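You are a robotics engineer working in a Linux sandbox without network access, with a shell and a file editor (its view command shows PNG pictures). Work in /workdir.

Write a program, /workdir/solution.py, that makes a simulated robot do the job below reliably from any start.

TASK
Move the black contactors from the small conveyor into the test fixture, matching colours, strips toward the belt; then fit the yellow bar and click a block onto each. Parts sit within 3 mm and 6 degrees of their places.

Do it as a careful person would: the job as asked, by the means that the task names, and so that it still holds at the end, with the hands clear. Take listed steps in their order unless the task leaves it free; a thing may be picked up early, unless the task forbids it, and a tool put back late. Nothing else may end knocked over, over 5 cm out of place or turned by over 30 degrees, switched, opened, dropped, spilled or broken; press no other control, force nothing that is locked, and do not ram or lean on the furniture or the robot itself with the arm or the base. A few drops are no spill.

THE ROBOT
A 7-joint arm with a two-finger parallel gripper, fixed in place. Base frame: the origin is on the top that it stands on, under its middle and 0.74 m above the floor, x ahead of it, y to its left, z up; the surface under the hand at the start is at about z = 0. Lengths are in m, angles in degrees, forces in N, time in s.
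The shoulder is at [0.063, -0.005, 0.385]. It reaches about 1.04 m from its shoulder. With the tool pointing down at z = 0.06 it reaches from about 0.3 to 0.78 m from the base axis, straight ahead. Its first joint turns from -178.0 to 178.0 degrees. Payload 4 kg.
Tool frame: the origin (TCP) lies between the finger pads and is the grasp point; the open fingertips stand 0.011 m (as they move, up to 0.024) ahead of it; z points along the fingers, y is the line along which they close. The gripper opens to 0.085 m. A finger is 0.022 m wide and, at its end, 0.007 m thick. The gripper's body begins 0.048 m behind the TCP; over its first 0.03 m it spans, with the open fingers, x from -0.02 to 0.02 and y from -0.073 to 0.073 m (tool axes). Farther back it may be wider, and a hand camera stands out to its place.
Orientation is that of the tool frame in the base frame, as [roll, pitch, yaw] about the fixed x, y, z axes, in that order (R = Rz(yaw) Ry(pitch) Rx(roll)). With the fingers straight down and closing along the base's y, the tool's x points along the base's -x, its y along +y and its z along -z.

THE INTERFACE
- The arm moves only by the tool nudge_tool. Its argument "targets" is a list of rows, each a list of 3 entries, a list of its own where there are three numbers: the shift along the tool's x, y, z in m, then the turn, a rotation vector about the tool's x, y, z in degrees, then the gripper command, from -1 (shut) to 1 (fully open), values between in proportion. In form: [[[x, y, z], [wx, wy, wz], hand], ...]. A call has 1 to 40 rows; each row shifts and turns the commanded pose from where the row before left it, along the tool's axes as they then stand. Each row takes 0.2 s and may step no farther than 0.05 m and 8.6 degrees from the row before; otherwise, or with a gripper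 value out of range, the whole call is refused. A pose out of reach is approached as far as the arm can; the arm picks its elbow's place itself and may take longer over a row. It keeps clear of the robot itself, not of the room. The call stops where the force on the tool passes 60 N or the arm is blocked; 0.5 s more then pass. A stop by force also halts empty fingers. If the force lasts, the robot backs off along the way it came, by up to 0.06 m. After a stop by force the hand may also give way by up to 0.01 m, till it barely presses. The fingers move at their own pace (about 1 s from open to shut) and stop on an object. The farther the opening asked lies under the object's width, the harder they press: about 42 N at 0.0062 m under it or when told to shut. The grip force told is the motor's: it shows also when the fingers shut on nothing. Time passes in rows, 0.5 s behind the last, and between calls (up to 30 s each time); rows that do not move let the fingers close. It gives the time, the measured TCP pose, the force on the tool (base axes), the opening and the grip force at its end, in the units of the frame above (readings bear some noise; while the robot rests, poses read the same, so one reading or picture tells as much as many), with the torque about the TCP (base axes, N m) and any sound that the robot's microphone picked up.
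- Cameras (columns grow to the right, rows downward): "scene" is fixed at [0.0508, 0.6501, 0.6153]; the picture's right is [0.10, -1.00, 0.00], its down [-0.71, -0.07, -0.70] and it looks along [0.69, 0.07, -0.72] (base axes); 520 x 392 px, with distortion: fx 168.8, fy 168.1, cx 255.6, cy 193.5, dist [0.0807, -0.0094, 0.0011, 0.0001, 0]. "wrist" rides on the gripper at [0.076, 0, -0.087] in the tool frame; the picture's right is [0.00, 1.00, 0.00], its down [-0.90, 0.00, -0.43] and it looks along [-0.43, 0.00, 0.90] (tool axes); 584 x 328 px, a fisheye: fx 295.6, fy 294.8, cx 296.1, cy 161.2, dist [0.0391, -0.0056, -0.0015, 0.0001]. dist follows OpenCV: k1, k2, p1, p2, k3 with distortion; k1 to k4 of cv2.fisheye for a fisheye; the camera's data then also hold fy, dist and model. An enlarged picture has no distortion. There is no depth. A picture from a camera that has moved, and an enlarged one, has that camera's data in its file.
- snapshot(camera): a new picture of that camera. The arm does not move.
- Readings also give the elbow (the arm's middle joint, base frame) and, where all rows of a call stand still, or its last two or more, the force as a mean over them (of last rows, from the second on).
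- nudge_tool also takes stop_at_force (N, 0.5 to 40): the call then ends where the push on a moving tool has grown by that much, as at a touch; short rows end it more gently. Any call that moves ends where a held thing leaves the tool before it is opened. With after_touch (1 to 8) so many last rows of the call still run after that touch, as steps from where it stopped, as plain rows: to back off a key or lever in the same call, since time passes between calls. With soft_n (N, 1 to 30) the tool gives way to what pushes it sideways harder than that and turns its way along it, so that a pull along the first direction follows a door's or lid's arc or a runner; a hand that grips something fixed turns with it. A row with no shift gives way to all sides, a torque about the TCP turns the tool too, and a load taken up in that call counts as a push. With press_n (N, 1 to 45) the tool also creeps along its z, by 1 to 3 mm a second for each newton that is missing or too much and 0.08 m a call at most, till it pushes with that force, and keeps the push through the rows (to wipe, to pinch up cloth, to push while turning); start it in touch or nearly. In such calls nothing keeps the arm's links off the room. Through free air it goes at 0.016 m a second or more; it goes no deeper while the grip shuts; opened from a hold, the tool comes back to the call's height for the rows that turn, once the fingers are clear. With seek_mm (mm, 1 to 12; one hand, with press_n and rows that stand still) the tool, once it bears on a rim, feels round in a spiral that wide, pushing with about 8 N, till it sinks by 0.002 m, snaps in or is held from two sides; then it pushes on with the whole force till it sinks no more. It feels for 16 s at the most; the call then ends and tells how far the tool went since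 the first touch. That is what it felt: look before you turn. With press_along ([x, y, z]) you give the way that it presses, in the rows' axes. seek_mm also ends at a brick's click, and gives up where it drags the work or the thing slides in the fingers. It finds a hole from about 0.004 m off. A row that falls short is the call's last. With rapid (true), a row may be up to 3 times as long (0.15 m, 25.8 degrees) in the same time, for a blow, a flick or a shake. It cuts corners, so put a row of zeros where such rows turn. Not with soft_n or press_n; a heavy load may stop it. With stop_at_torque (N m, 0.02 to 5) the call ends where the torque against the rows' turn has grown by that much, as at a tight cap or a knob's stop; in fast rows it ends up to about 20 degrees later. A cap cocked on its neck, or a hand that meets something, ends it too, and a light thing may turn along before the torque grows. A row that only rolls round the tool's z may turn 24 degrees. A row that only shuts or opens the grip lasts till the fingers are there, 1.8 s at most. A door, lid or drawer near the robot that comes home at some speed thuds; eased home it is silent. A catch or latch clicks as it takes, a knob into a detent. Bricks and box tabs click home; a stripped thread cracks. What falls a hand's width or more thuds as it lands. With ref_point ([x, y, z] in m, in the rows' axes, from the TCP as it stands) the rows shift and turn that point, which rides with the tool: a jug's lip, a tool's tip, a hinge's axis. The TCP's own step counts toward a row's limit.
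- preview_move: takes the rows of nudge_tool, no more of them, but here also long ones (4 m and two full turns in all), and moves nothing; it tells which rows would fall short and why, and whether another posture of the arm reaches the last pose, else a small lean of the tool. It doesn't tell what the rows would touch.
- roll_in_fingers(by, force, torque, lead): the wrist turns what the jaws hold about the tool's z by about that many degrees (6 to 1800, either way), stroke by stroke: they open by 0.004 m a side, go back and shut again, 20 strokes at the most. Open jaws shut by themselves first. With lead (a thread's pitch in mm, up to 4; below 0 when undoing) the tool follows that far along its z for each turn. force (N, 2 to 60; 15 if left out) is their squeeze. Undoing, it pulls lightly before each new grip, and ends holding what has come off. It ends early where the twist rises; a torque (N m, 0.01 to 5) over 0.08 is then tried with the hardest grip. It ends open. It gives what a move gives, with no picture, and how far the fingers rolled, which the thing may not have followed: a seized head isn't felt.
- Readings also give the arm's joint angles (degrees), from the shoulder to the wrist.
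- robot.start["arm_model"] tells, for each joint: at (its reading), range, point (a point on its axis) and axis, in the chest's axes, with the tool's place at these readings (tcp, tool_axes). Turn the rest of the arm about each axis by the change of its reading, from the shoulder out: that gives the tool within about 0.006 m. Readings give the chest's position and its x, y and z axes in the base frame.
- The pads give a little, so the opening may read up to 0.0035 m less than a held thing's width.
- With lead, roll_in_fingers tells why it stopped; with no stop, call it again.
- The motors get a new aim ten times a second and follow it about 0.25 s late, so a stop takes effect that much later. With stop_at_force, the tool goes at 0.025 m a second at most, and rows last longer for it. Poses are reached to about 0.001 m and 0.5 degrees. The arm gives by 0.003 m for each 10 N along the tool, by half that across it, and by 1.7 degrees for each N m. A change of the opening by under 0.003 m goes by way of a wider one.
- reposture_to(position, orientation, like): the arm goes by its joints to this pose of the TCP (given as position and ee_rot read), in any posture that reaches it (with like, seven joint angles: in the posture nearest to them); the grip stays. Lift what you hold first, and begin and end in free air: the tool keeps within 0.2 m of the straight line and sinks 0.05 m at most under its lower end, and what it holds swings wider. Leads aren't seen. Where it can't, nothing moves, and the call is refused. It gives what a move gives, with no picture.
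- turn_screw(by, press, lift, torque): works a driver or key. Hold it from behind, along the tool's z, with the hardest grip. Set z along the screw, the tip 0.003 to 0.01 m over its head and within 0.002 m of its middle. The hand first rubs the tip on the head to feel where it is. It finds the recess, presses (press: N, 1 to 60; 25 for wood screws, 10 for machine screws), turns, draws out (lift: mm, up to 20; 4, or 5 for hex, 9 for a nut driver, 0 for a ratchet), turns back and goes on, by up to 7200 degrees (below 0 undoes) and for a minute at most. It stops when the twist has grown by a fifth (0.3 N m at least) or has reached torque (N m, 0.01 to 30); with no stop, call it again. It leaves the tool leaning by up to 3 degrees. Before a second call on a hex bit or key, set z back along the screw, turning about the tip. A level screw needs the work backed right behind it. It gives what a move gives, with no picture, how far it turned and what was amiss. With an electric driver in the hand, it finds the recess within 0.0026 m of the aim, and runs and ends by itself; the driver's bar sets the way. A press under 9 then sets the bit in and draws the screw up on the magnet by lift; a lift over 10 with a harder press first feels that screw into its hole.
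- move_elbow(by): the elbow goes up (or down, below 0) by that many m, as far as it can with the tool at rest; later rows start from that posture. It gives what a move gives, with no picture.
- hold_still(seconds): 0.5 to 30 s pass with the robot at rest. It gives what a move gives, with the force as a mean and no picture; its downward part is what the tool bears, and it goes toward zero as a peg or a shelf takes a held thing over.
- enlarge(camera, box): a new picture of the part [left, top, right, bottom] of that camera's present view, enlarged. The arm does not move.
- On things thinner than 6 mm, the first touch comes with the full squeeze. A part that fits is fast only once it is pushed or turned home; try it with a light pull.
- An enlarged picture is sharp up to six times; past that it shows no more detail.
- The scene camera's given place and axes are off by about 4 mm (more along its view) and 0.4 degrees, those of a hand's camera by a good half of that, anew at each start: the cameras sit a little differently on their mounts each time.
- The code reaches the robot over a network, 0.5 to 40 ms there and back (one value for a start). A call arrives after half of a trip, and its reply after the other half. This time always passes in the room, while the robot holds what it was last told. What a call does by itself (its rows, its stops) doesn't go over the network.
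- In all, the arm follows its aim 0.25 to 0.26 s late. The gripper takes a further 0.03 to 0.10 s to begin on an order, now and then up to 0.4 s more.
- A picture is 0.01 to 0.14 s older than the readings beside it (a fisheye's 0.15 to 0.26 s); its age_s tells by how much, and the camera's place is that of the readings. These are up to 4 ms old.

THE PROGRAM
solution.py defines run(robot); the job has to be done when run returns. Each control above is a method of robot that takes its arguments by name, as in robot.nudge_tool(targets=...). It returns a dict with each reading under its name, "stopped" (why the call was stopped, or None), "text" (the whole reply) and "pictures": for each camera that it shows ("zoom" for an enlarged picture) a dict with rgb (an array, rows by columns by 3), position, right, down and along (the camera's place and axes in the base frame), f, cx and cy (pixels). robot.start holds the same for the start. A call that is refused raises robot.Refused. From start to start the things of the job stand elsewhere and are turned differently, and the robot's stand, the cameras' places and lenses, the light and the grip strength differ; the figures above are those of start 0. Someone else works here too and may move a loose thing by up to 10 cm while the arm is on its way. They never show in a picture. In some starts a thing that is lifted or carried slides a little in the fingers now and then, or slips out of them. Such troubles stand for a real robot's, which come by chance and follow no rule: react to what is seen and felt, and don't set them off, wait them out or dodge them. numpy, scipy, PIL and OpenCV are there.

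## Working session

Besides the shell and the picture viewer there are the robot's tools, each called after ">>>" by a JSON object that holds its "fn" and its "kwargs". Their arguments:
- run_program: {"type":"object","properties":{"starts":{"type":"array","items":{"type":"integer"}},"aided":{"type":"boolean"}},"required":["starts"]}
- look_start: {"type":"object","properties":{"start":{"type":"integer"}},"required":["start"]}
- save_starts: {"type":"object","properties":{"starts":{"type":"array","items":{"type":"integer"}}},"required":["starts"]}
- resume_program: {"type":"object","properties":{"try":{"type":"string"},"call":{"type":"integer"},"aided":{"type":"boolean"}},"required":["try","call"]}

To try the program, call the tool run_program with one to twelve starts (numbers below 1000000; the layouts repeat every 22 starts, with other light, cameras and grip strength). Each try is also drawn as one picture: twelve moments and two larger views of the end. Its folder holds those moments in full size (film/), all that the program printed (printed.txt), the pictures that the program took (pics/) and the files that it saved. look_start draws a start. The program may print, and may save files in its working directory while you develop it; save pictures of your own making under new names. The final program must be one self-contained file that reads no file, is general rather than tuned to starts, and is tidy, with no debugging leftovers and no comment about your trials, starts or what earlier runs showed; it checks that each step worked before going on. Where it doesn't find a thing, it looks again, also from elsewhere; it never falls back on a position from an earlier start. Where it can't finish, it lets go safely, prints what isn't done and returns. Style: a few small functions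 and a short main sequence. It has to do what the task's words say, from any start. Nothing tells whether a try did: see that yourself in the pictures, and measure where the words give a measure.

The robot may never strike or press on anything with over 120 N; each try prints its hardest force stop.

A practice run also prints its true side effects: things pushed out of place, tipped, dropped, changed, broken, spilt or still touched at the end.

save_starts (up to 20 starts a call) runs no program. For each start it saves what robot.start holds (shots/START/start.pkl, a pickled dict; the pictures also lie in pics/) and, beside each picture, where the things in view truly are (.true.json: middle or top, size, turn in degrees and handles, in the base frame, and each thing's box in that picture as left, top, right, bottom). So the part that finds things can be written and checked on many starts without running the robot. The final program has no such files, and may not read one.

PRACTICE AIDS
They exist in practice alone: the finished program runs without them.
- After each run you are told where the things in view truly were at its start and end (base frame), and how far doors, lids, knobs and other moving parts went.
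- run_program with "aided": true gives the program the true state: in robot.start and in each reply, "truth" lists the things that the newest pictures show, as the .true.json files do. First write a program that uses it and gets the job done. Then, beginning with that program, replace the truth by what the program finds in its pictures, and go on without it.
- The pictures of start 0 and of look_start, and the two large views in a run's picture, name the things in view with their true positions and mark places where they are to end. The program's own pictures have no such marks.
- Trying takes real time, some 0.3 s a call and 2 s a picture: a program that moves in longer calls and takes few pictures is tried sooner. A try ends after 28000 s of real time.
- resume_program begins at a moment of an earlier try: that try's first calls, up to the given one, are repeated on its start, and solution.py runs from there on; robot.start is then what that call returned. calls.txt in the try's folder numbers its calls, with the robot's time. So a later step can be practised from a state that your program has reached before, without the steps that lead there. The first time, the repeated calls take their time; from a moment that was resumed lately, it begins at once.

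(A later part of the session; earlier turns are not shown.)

View /workdir/dev/a.png

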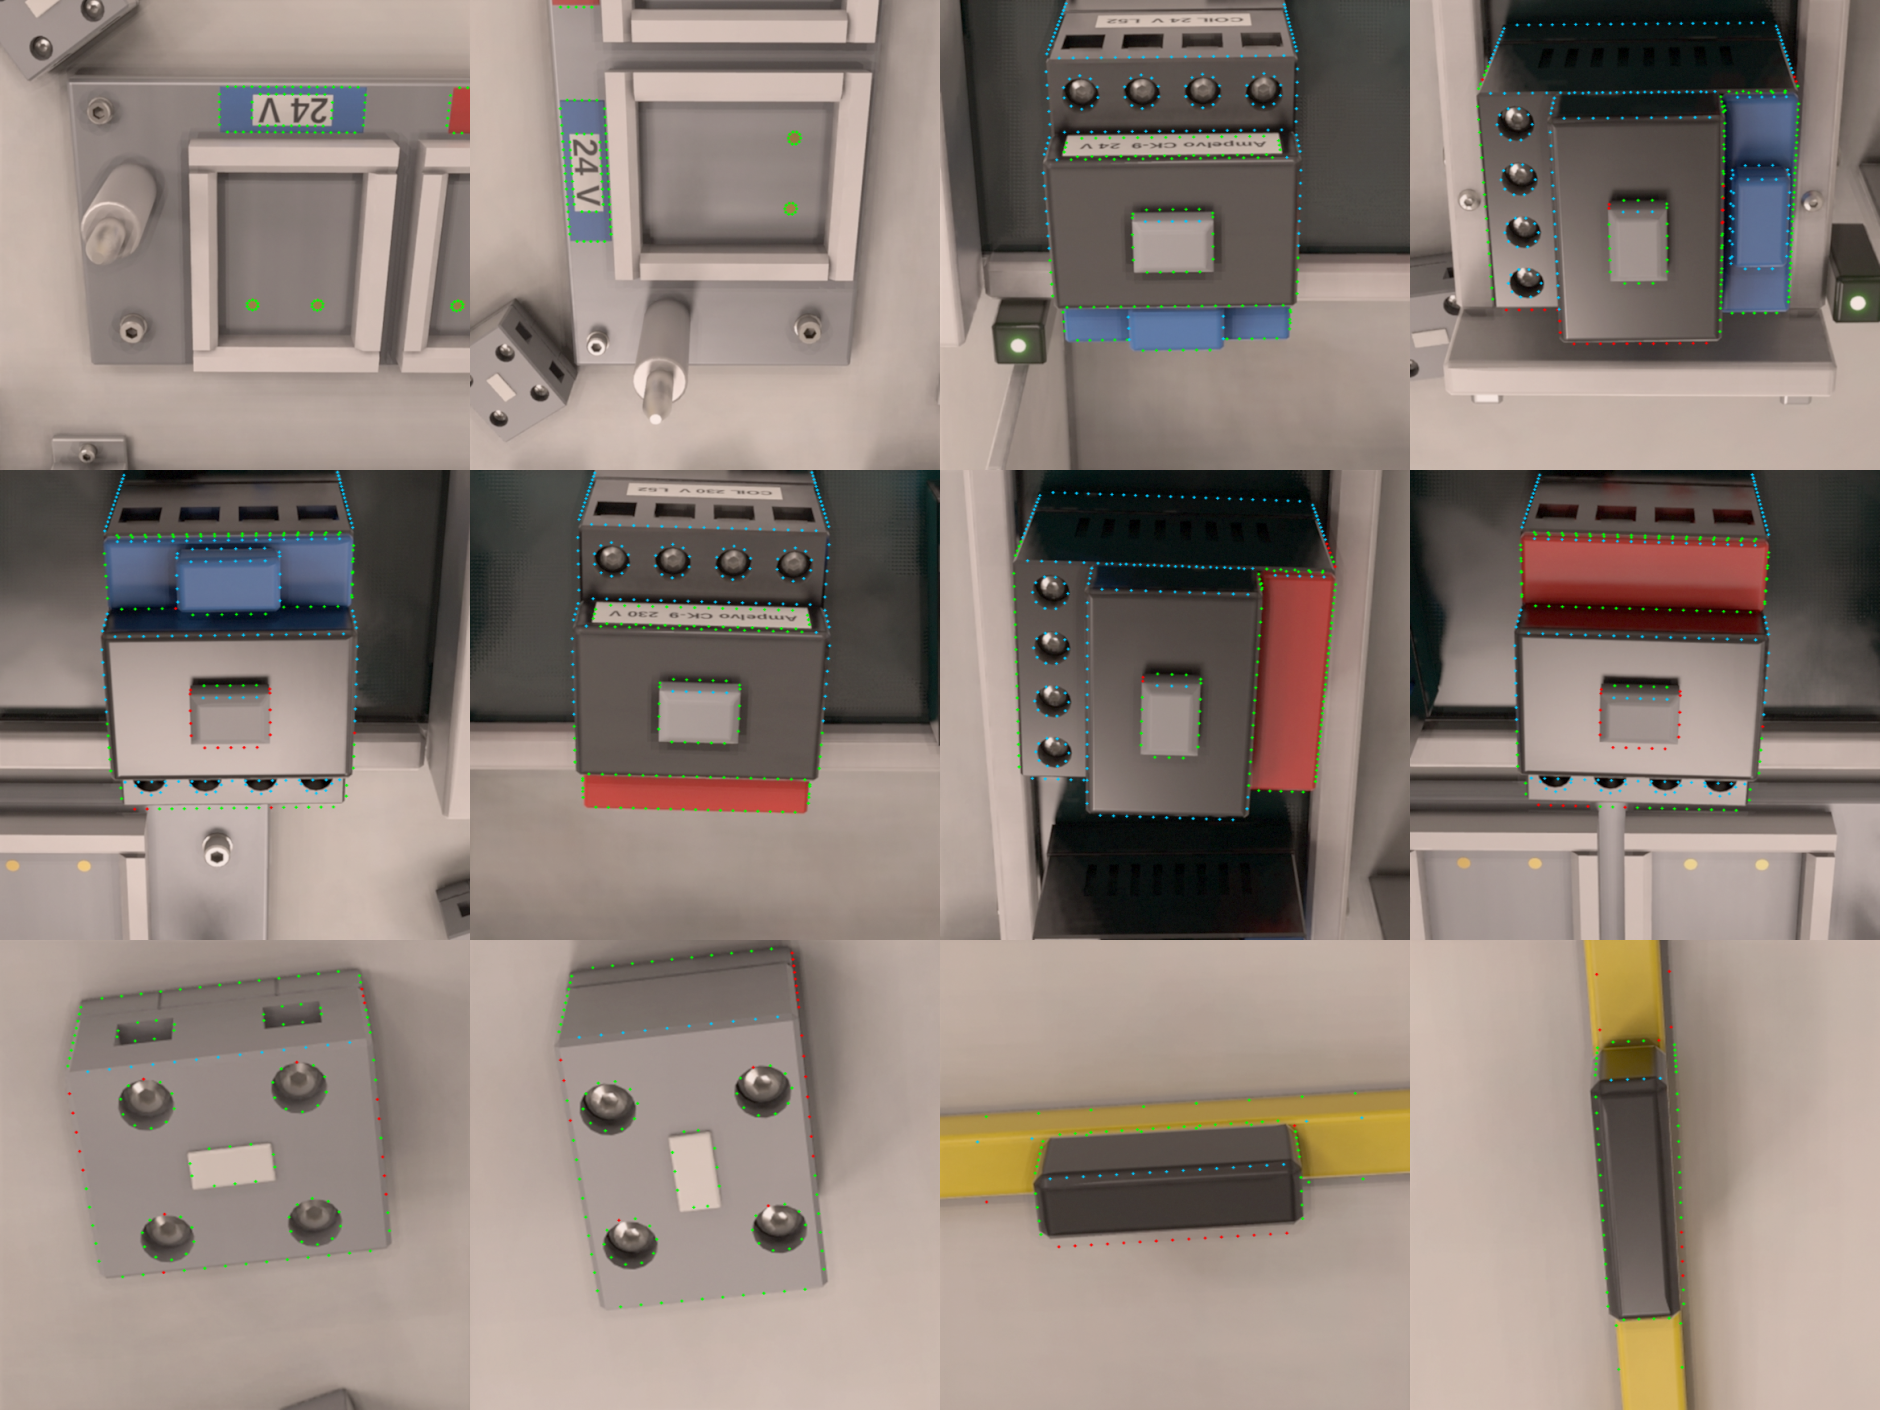

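```bash
cd /workdir; cat dev/src/a_geometry.py dev/src/b_shapes.py
```

```text
"""Loads the contactors from the belt into the test fixture, fits the clamping bar and clicks on the blocks.

Lengths are in mm and angles in degrees; poses are 4 x 4 matrices in the base frame.
"""
import functools
import itertools
from dataclasses import dataclass

import cv2
import numpy as np
from scipy.optimize import least_squares
from scipy.spatial.transform import Rotation

inv = np.linalg.inv
norm = np.linalg.norm


class Trouble(Exception):
    """A step did not work."""


# ---------------------------------------------------------------- poses

def shift(x=0.0, y=0.0, z=0.0):
    pose = np.eye(4)
    pose[:3, 3] = x, y, z
    return pose


def turn(x=0.0, y=0.0, z=0.0):
    pose = np.eye(4)
    pose[:3, :3] = Rotation.from_rotvec([x, y, z], degrees=True).as_matrix()
    return pose


def rotvec(pose):
    return Rotation.from_matrix(pose[:3, :3]).as_rotvec(degrees=True)


def apply(pose, points):
    return np.asarray(points, float) @ pose[:3, :3].T + pose[:3, 3]


def nudged(pose, step):
    """The pose after a shift and a turn (six numbers) in its own axes."""
    return pose @ shift(*step[:3]) @ turn(*step[3:])


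def bearing(vector):
    return np.degrees(np.arctan2(vector[1], vector[0]))


def wrap(angle):
    return (angle + 180) % 360 - 180


# ---------------------------------------------------------------- shapes

# How a colour ranks in each picture channel: brightness, redness, blueness, and red or blue.
COLOURS = {"black": (0, 0, 0, 0), "grey": (1, 0, 0, 0), "bench": (2, 0, 0, 0), "white": (3, 0, 0, 0),
           "red": (1, 9, 0, 0), "blue": (1, 0, 9, 0), "yellow": (1, 0, -9, 0), "label": (1, 0, 0, 9)}


def box(x, y, z, colour, disc=False):
    """A box from its three ranges, where a single number spans from minus to plus."""
    ranges = [(-r, r) if np.isscalar(r) else sorted(r) for r in (x, y, z)]
    return *np.transpose(ranges), COLOURS[colour], disc


def spot(x, y, z, radius, colour):
    """A round mark or hole on a face that looks up."""
    return box((x - radius, x + radius), (y - radius, y + radius), (z - 0.1, z + 0.05), colour, disc=True)


class Shape:
    """A rigid body made of coloured boxes."""

    def __init__(self, *boxes):
        self.low, self.high, self.colour, self.disc = (np.array(column) for column in zip(*boxes))
        self.centres, self.halves = (self.high + self.low) / 2, (self.high - self.low) / 2
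        self.corners = np.array(list(itertools.product(*zip(self.low.min(0), self.high.max(0)))))
        self.middle = self.corners.mean(0)
        self.radius = norm(self.corners[0] - self.middle)

    def distance(self, points):
        """How far each point is from the body; negative inside it."""
        over = np.abs(points[:, None] - self.centres) - self.halves
        return (norm(np.maximum(over, 0), axis=2) + np.minimum(over.max(2), 0)).min(1)

    def cast(self, eye, points):
        """Where the rays from the eye to the points first meet the body (1 at the point), and its colour there."""
        rays = (points - eye)[:, None] + 1e-9
        ends = (self.low - eye) / rays, (self.high - eye) / rays
        enter, leave = np.minimum(*ends).max(2), np.maximum(*ends).min(2)
        hit = (enter < leave) & (enter > 0)
        if self.disc.any():
            offsets = eye + enter[:, self.disc, None] * rays - self.centres[self.disc]
            hit[:, self.disc] &= norm(offsets[..., :2], axis=2) < self.halves[self.disc, 0]
        enter = np.where(hit, enter, np.inf)
        return enter.min(1), self.colour[enter.argmin(1)]

    def edges(self):
        """Points on the body's outer edges, and the edges' directions there."""
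        points, directions = [], []
        for centre, half, disc in zip(self.centres, self.halves, self.disc):
            if disc:
                angles = np.arange(10) * np.pi / 5
                ring = np.c_[np.cos(angles), np.sin(angles), 0 * angles]
                points += list(centre + half * (ring + [0, 0, 1]))
                directions += list(np.cross([0, 0, 1], ring))
                continue
            for axis in np.flatnonzero(half > 1.5):
                count = int(np.clip(half[axis] / 1.3, 2, 40))
                spans = [[-1, 1] if size > 0.5 else [0] for size in half]
                spans[axis] = np.linspace(-1, 1, count + 2)[1:-1]
                for place in itertools.product(*spans):
                    points.append(centre + half * place)
                    directions.append(np.eye(3)[axis])
        points, directions = np.array(points), np.array(directions)
        outer = self.distance(points) > -0.2
        return points[outer], directions[outer]

    def skin(self):
        """Points spread over the body's surface, for judging its clearance."""
        points = []
        for centre, half in zip(self.centres, self.halves):
            if half.min() > 0.5:
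                spacing = np.clip(1.2 * half.min(), 6, 16)
                grid = np.array(list(itertools.product(*(np.linspace(-1, 1, 2 + int(2 * h / spacing)) for h in half))))
                points += list(centre + half * grid[np.abs(grid).max(1) == 1])
        return np.array(points)


@dataclass(eq=False)
class Thing:
    shape: Shape
    pose: np.ndarray

    @property
    def middle(self):
        return apply(self.pose, self.shape.middle)


def clearance(points, things):
    """How far each point is from the bench and from the things; exact up to 20 mm."""
    gaps = points[:, 2].copy()
    for thing in things:
        local = apply(inv(thing.pose), points)
        near = np.all((local > thing.shape.corners[0] - 20) & (local < thing.shape.corners[-1] + 20), axis=1)
        if near.any():
            gaps[near] = np.minimum(gaps[near], thing.shape.distance(local[near]))
    return gaps


# The parts stand on their origin, with y along the fixture's row and x toward the belt once they are in place.

def contactor(colour, *extras):
    return Shape(box(29, 22.5, (0, 44), "black"), box(14.8, 22.4, (44, 56.8), "black"),
                 box(5, 7, (56.8, 61.5), "grey"), box((15.6, 28.6), 22.2, (44, 46.3), colour),
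                 box((-14.9, -14.7), 19, (47, 55.5), "white"),
                 *(spot(-22.5, y, 44, 3.2, "black") for y in (-16.5, -5.5, 5.5, 16.5)), *extras)


CONTACTORS = {"red": contactor("red"), "blue": contactor("blue", box((17, 27), 9, (46.3, 52.7), "blue"))}
BLOCK = Shape(box(13.9, 17.9, (0, 23.9), "grey"), box(2.5, 5, (23.9, 24.8), "white"),
              *(spot(x, y, 23.9, 3.2, "black") for x in (-9, 9) for y in (-9, 9)),
              *(box((13.8 * s, 14 * s), (5.5 * t, 12.5 * t), (10, 16), "black") for s in (-1, 1) for t in (-1, 1)))
BAR = Shape(box(5.4, 179, (0, 9.9), "yellow"), box(5.8, 19.8, (9.9, 25.6), "black"),
            *(box(9.9, (179 * s, 201 * s), (0, 9.9), "yellow") for s in (-1, 1)))

# The fixture's frame lies on the bench under its middle pocket.
POCKETS = (-140, -70, 0, 70, 140)
FLOOR, BELT = 10, 60
BAR_SEAT = shift(-22.2, 0, 55)
BLOCK_SEAT = shift(z=57)


def markings(y):
    return [box((-53.45, -40), (y - 22.15, y + 22.15), (FLOOR, FLOOR + 0.2), "label"),
            box((-51.3, -42), (y - 12.2, y + 12.2), (FLOOR + 0.2, FLOOR + 0.4), "white"),
            *(spot(18.1, y + side, FLOOR - 0.2, 1.9, "yellow") for side in (-11.1, 11.1))]


def rims(y):
    return [*(box((30 * s, 37.9 * s), (y - 31.35, y + 31.35), (FLOOR, 22), "white") for s in (-1, 1)),
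            *(box(30, (y + 23.5 * s, y + 31.35 * s), (FLOOR, 22), "white") for s in (-1, 1))]


POCKET = Shape(*markings(0), *rims(0))
MARKINGS = Shape(*(mark for y in POCKETS for mark in markings(y)))
FIXTURE = Shape(box((-54.5, 41.3), 208, (0, FLOOR - 0.3), "grey"), *(rim for y in POCKETS for rim in rims(y)),
                *(box((-22.2 - r, -22.2 + r), (y - r, y + r), z, "white")
                  for y in (-190.4, 190.4) for r, z in ((8, (FLOOR, 55)), (3, (55, 76)))))
CONVEYOR = Shape(box((96, 164), (-278, 300), (0, BELT), "black"), box((86, 96), (-280, 300), (0, 68), "white"),
                 box((164, 174), (-280, 300), (0, 68), "white"), box((86, 174), (-250, -240), (0, 92), "white"),
                 box((172, 184), (-240, -226), (0, 80), "black"), box((78, 182), (250, 400), (0, 150), "white"))
LEAFLET = Shape(box((198, 420), 235, (0, 110), "bench"),
                *(box((198 + 0.7 * rise, 420), 235, (110 + rise, 130 + rise), "bench") for rise in range(0, 280, 20)))
STAND = Shape(box((-90, 121), (-130, 222), (68, 101), "black"), box((-90, 121), 110, (0, 68), "grey"),
              box((5, 115), 55, (101, 440), "white"), box((-75, 5), (130, 210), (101, 900), "black"))


def fingertip(opening):
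    """How far the fingertips stand ahead of the TCP."""
    return np.sqrt(57.15 ** 2 - (opening / 2 - 5.5) ** 2) - 32.5


@functools.lru_cache(None)
def hand(opening):
    tip, pad = fingertip(opening), opening / 2
    fingers = [box(x, (side * pad, side * (pad + thick)), (tip - back, tip - front), "black")
               for side in (-1, 1) for x, thick, back, front in ((11, 7, 38, 0), (14, 14, 42, 18), (20, 31, 62, 40))]
    return Shape(*fingers, box(20, max(pad + 31, 64), (-100, tip - 58), "black"), box(38, 42, (-150, -62), "black"),
                 box((38, 102), 25, (-130, -72), "black"), box((-66, -38), 28, (-130, -76), "black"),
                 box((-46, 95), 46, (-310, -140), "white"))
```

```bash
cd /workdir; cat dev/src/c_vision.py; cat dev/D.py; cat dev/lib1.py; cat dev/t8.py
```

```text
# ---------------------------------------------------------------- vision

CONTRAST = np.array([0.25, 0.35, 0.25, 0.3])  # a step that counts as a full edge, for each channel
UPRIGHT = (np.eye(4),)
RESTING = (30, 30, 0.02, 0.02, 0.02, 20)  # how freely a fit may shift and turn a part that stands on something


class View:
    """A picture of the hand camera, split into the channels of COLOURS."""

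    def __init__(self, picture, mount=np.eye(4)):
        self.lens, self.mount = picture, mount
        self.reported = shift(*1000 * np.asarray(picture["position"]))
        self.reported[:3, :3] = Rotation.from_matrix(np.c_[picture["right"], picture["down"], picture["along"]]).as_matrix()
        rgb = picture["rgb"].astype(np.float32)
        bright = rgb[rgb.sum(2) >= np.median(rgb.sum(2))] + 1
        rgb = cv2.GaussianBlur(rgb / np.median(bright / bright.mean(1, keepdims=True), axis=0), (0, 0), 0.7)
        level = rgb.mean(2) + 0.25 * np.percentile(rgb, 90)
        redness = (rgb[..., 0] - rgb[..., 1:].mean(2)) / level
        blueness = (rgb[..., 2] - rgb[..., :2].mean(2)) / level
        self.channels = (np.dstack([np.log(level), redness, blueness, np.maximum(redness, blueness)]) / CONTRAST).astype(np.float32)

    @property
    def pose(self):
        return self.reported @ self.mount

    def project(self, points):
        return project(self.lens, apply(inv(self.pose), points))

    def contains(self, points):
        pixels = self.project(points)
        return np.all((pixels > 2) & (pixels < np.array(self.channels.shape[1::-1]) - 3), axis=-1)

    def sample(self, points):
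        """The channels where a grid of points appears."""
        return cv2.remap(self.channels, self.project(points).astype(np.float32), None, cv2.INTER_LINEAR,
                         borderMode=cv2.BORDER_REPLICATE)


def project(lens, points):
    """The pixels of points that are given in the camera's frame."""
    across = norm(points[..., :2], axis=-1, keepdims=True) + 1e-9
    angle = np.minimum(np.arctan2(across, points[..., 2:]), 1.5)
    if lens.get("model") == "fisheye":
        radius = angle * np.polyval([*lens["dist"][::-1], 1], angle ** 2)
    else:
        radius = np.tan(angle)
    return points[..., :2] / across * radius * [lens["f"], lens.get("fy", lens["f"])] + [lens["cx"], lens["cy"]]


def cast(eye, points, things):
    """Where the rays from the eye to the points first meet a thing (1 at the point), and its colour there."""
    depth, colour = np.full(len(points), np.inf), np.tile(COLOURS["bench"], (len(points), 1))
    rays = (points - eye) / norm(points - eye, axis=1, keepdims=True)
    for thing in things:
        near = np.flatnonzero(norm(np.cross(thing.middle - eye, rays), axis=1) < thing.shape.radius)
        if len(near):
            local = inv(thing.pose)
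            hit, shade = thing.shape.cast(apply(local, eye), apply(local, points[near]))
            first = hit < depth[near]
            depth[near[first]], colour[near[first]] = hit[first], shade[first]
    return depth, colour


def outline(thing, eye, others):
    """The edge points of a thing that the eye sees: each with the way across the edge, the channel that
    shows it and the sign of the step in that channel (0 between faces of one colour)."""
    points, directions = thing.shape.edges
    points = apply(thing.pose, points)
    shown = (1 - cast(eye, points, [thing, *others])[0]) * norm(points - eye, axis=1) < 1
    points, across = points[shown], np.cross(directions[shown] @ thing.pose[:3, :3].T, points[shown] - eye)
    across /= norm(across, axis=1, keepdims=True) + 1e-9
    ahead, behind = (cast(eye, points + side * across, [thing, *others])[1] for side in (0.7, -0.7))
    channel = np.abs(ahead - behind).argmax(1)
    return points, across, channel, np.sign(ahead - behind)[np.arange(len(points)), channel]


def search(shape, view, centre, radius, attitudes, others=(), cell=1.0, count=1):
    """Slides a shape, in each attitude, over the bench round a centre. Gives the things that match best."""
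    half, border = int(radius / cell), int(shape.radius / cell) + 8
    steps = cell * np.arange(-half - border, half + border + 1)
    eye = view.pose[:3, 3]

    @functools.lru_cache(None)
    def plane(z):
        grid = np.stack(np.meshgrid(centre[0] + steps, centre[1] + steps, [z], indexing="ij"), axis=-1)[:, :, 0]
        return cv2.split(cv2.GaussianBlur(view.sample(grid), (0, 0), 0.6))

    def window(point, z, channel):
        i, j = np.clip(np.round((point[:2] - centre[:2]) / cell).astype(int) + border, 0, 2 * border)
        return plane(z)[channel][i:i + 2 * half + 1, j:j + 2 * half + 1]

    best, choice = np.zeros((2 * half + 1,) * 2), np.zeros((2 * half + 1,) * 2, int)
    for index, attitude in enumerate(attitudes):
        points, across, channels, signs = outline(Thing(shape, shift(*centre[:2]) @ attitude), eye, others)
        chosen = np.flatnonzero(signs)
        chosen = chosen[::1 + len(chosen) // 160]
        score = np.zeros(best.shape, np.float32)
        for i in chosen:
            z = 5 * round(points[i, 2] / 5)
            point = points[i] + (eye - points[i]) * (z - points[i, 2]) / (eye[2] - points[i, 2])
            side = 1.5 * cell * signs[i] * across[i] / (norm(across[i, :2]) + 1e-9)
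            score += np.clip(window(point + side, z, channels[i]) - window(point - side, z, channels[i]), -1, 1)
        score /= len(chosen) + 20
        choice[score > best], best = index, np.maximum(score, best)
    matches = []
    for _ in range(count):
        i, j = np.unravel_index(best.argmax(), best.shape)
        place = shift(centre[0] + cell * (i - half), centre[1] + cell * (j - half))
        matches.append(Thing(shape, place @ attitudes[choice[i, j]]))
        cv2.circle(best, (int(j), int(i)), int(20 / cell), -1, -1)
    return matches


def measure(thing, view, others, reach):
    """Looks across each visible edge point for the real edge. Gives the points, the ways across,
    how far off the edge lies, how clear it is, and whether it was expected to show."""
    points, across, channels, signs = outline(thing, view.pose[:3, 3], others)
    inside = view.contains(points)
    points, across, channels, signs = points[inside], across[inside], channels[inside], signs[inside]
    if not len(points):
        return points, across, np.zeros(0), np.zeros(0), signs != 0
    pixel = norm(points - view.pose[:3, 3], axis=1, keepdims=True) / view.lens["f"]
    offsets = np.maximum(reach, 2 * pixel) * np.linspace(-1, 1, 41)
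    rows = np.arange(len(points))
    ahead, behind = (view.sample(points[:, None] + (offsets + side * np.maximum(0.4, 1.2 * pixel))[..., None] * across[:, None])
                     [rows, :, channels] for side in (1, -1))
    steps = np.where(signs[:, None], signs[:, None] * (ahead - behind), np.abs(ahead - behind))
    peak = (steps * (1 - 0.3 * np.linspace(-1, 1, 41) ** 2)).argmax(1)
    strength = np.clip(1.5 * steps[rows, peak] - 0.15, 0, 1) * (peak % 40 > 0)
    return points, across, offsets[rows, peak], strength, signs != 0


def leverage(points, across, frame):
    """How a shift and a turn in the axes of a frame carry the points across their edges."""
    across = across @ frame[:3, :3]
    return np.c_[across, np.radians(np.cross(apply(inv(frame), points), across))]


def solve(levers, offsets, weights, slack, moved):
    """The step that best explains the offsets, heedless of stray ones, when the whole move keeps within its slack."""
    stiffness = np.diag(1 / np.square(slack))
    step = np.zeros(len(slack))
    for scale in (4, 2, 1, 0.5, 0.3):
        weighted = levers.T * weights / (1 + ((offsets - levers @ step) / scale) ** 2)
        step = np.linalg.solve(weighted @ levers + stiffness, weighted @ offsets - stiffness @ moved)
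    return step


def fit(thing, views, slack=RESTING, frame=None):
    """Moves a thing onto its edges in the views, each given with the other things that it shows.
    Gives the share of the expected edges that then match."""
    frame = shift(*thing.middle) if frame is None else frame
    carried, moved = inv(frame) @ thing.pose, np.zeros(6)
    for reach in (3.5, 2.5, 1.5, 1, 1):
        readings = [measure(thing, view, others, reach) for view, others in views]
        points, across, offsets, strength, expected = (np.concatenate(column) for column in zip(*readings))
        step = solve(leverage(points, across, frame), offsets, strength * np.where(expected, 1, 0.25), slack, moved)
        frame, moved = nudged(frame, step), moved + step
        thing.pose = frame @ carried
    return np.sum(strength * expected * (np.abs(offsets) < 0.8)) / (expected.sum() + 15)


def calibrate(fixture, views):
    """Refines the fixture's pose together with how the camera really sits on the hand. Gives that mount."""
    slack, moved = (*RESTING, 3, 3, 3, 0.4, 0.4, 0.4), np.zeros(12)
    for reach in (5, 4, 2.5, 1.5, 1, 0.7, 0.7):
        readings = []
        for view, others in views:
            points, across, offsets, strength, expected = measure(
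                Thing(MARKINGS, fixture), view, [Thing(FIXTURE, fixture), *others], reach)
            levers = np.c_[leverage(points, across, fixture), -leverage(points, across, view.pose)]
            readings.append((levers, offsets, 10 * strength * expected))
        step = solve(*(np.concatenate(column) for column in zip(*readings)), slack, moved)
        fixture, moved = nudged(fixture, step[:6]), moved + step
        for view, _ in views:
            view.mount = nudged(view.mount, step[6:])
    return fixture, views[0][0].mount


def headings(step, span=360, around=0):
    return [turn(z=around + angle) for angle in np.arange(-span / 2, span / 2, step)]

import glob,pickle,json,time,sys,os
from PIL import Image
for f in sorted(glob.glob('/workdir/dev/src/[a-y]_*.py')): exec(compile(open(f).read(),f,'exec'))
np.set_printoptions(precision=2,suppress=True,linewidth=160)
def L(f): return pickle.load(open(f,'rb'))
def tool(p):
    T=np.eye(4); T[:3,:3]=Rotation.from_euler('xyz',p['rot'],degrees=True).as_matrix(); T[:3,3]=np.array(p['tcp'])*1000; return T
def desc(T): return f"{np.round(T[:3,3],2)} yaw {bearing(T[:3,0]):.2f} tilt {np.degrees(np.arccos(np.clip(T[2,2],-1,1))):.1f}"
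def overlay(view,things,others=(),sc=1,reach=1):
    im=(255*(view.lens['rgb']/255)**0.65).astype(np.uint8); im=cv2.resize(im,None,fx=sc,fy=sc,interpolation=cv2.INTER_CUBIC)
    for t in things:
        P,A,O,S,E=measure(t,view,others,reach)
        for uv,o,s,e in zip(view.project(P)*sc+(sc-1)/2,O,S,E):
            col=((0,255,0) if s>0.3 and abs(o)<0.8 else (255,0,0)) if e else (0,200,255)
            cv2.circle(im,tuple(np.round(uv*16).astype(int)),20,col,-1,cv2.LINE_AA,4)
    return im
def sheet(ims,cols,out='/workdir/dev/a.png',size=None):
    if size: ims=[cv2.resize(i,(size,int(size*i.shape[0]/i.shape[1])),interpolation=cv2.INTER_AREA) for i in ims]
    h=max(i.shape[0] for i in ims);w=max(i.shape[1] for i in ims); M=np.zeros((h*((len(ims)+cols-1)//cols),w*cols,3),np.uint8)
    for k,i in enumerate(ims): M[k//cols*h:k//cols*h+i.shape[0],k%cols*w:k%cols*w+i.shape[1]]=i
    Image.fromarray(M).save(out)
import numpy as np, pickle, time, cv2
from scipy.spatial.transform import Rotation as Rot
from PIL import Image
np.set_printoptions(precision=4,suppress=True)
class Arm:
    def __init__(s, robot):
        s.r=robot; s.last=robot.start; s.grip=1.0
        s.p,s.R=s.meas()
    def meas(s):
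        return np.array(s.last['position'],float), Rot.from_euler('xyz',s.last['ee_rot'],degrees=True).as_matrix()
    def err(s):
        p,R=s.meas(); return np.round((p-s.p)*1000,1), np.round(Rot.from_matrix(R@s.R.T).as_rotvec(degrees=True),2)
    def go(s,p,R=None,grip=None,step=0.045,still=0,**kw):
        p0,R0=s.p,s.R; p=np.array(p,float); R=R0 if R is None else R
        if grip is not None: s.grip=grip
        rv=Rot.from_matrix(R0.T@R).as_rotvec()
        n=int(max(1,np.ceil(np.linalg.norm(p-p0)/step),np.ceil(np.degrees(np.linalg.norm(rv))/8.0)))
        rows=[];Rc=R0
        for i in range(n):
            rows.append([(Rc.T@(p-p0)/n).tolist(),np.degrees(rv/n).tolist(),s.grip]); Rc=Rc@Rot.from_rotvec(rv/n).as_matrix()
        rows+= [[[0,0,0],[0,0,0],s.grip]]*still
        for k in range(0,len(rows),40):
            s.last=s.r.nudge_tool(targets=rows[k:k+40],**kw)
        s.p,s.R=p,R
        return s.last
def down(yaw,pitch=0):
    return Rot.from_euler('z',yaw,degrees=True).as_matrix()@np.diag([-1.,1,-1])@Rot.from_euler('y',pitch,degrees=True).as_matrix()
def save(name,pic):
    Image.fromarray(pic['rgb']).save(name+'.png'); pickle.dump(pic,open(name+'.pkl','wb'))
def proj(pic,P):
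    M=np.array([pic['right'],pic['down'],pic['along']]); q=(np.asarray(P,float)-pic['position'])@M.T
    if pic.get('model')=='fisheye':
        r=np.hypot(q[...,0],q[...,1])+1e-12; t=np.arctan2(r,q[...,2]); k=pic['dist']
        s=t*(1+k[0]*t**2+k[1]*t**4+k[2]*t**6+k[3]*t**8)/r
    else: s=1/q[...,2]
    return np.stack([pic['f']*q[...,0]*s+pic['cx'],pic.get('fy',pic['f'])*q[...,1]*s+pic['cy']],-1)
def campic(a):
    p,R=a.meas(); w=dict(a.r.start['pictures']['wrist'])
    w['position']=p+R@[0.076,0,-0.087]; w['right']=R@[0,1,0]; w['down']=R@[-.9031,0,-.4294]; w['along']=R@[-.4294,0,.9031]; return w
def zoom(a,P,half,name):
    u,v=proj(campic(a),P)
    box=[int(max(0,u-half)),int(max(0,v-half)),int(min(584,u+half)),int(min(328,v+half))]
    r=a.r.enlarge(camera='wrist',box=box); z=r['pictures']['zoom']; z['tcp']=a.last['position']; z['rot']=a.last['ee_rot']; z['truth']=r.get('truth'); save(name,z)
def view(a,P,yaw,h,half,name,back=0.0):
    R=down(yaw); d=np.array([np.cos(np.radians(yaw)),np.sin(np.radians(yaw)),0])
    a.go(np.array([P[0],P[1],h])-back*d,R); a.last=a.r.hold_still(seconds=0.8); zoom(a,P,half,name)
from D import *
R='runs/006_start0/'; Y=(0,90,180,270)
V=lambda n,m=np.eye(4):(lambda p:(View(p,m),[Thing(hand(85),tool(p))]))(L(R+n+'.pkl'))
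t=time.time()
for sel in ([f'{n}_{y}' for n in('f1','f5') for y in Y],['f1_90','f5_90','f1_270'],['f1_0','f5_90','f1_180']):
    vs=[V(n) for n in sel]; fx,m=calibrate(shift(291,536)@turn(z=0.5),vs); print(desc(fx),m[:3,3],rotvec(m),time.time()-t)
    if len(sel)==8: FX,M=fx,m; ims=[overlay(v,[Thing(MARKINGS,fx)],o+[Thing(FIXTURE,fx)]) for v,o in vs[:2]]
W=[Thing(FIXTURE,FX),Thing(CONVEYOR,FX)]
for n,sh,c,z in [('c1',CONTACTORS['blue'],(420,341),60),('c2',CONTACTORS['red'],(420,423),60),('b',BLOCK,(219,249),0),('h',BAR,(147,511),0)]:
    vs=[V(f'{n}_{y}',M) for y in Y]; vs=[(v,o+W) for v,o in vs]
    for k,(v,o) in enumerate(vs):
        t=time.time(); th=search(sh,v,np.array(c)+[5,-4],15,[shift(z=z)@h for h in (headings(5) if n!='h' else headings(1,20))],o)[0]; t1=time.time(); d=desc(th.pose); q=fit(th,[(v,o)]); print(n,d,'->',desc(th.pose),round(q,2),round(t1-t,2),round(time.time()-t1,2))
        if k in(0,1) or (k==2 and n[0]=='c'): ims.append(overlay(v,[th],o))
    q=fit(th,vs,(9,)*6); print('   all',desc(th.pose),q)
sheet(ims,4,size=470)
```

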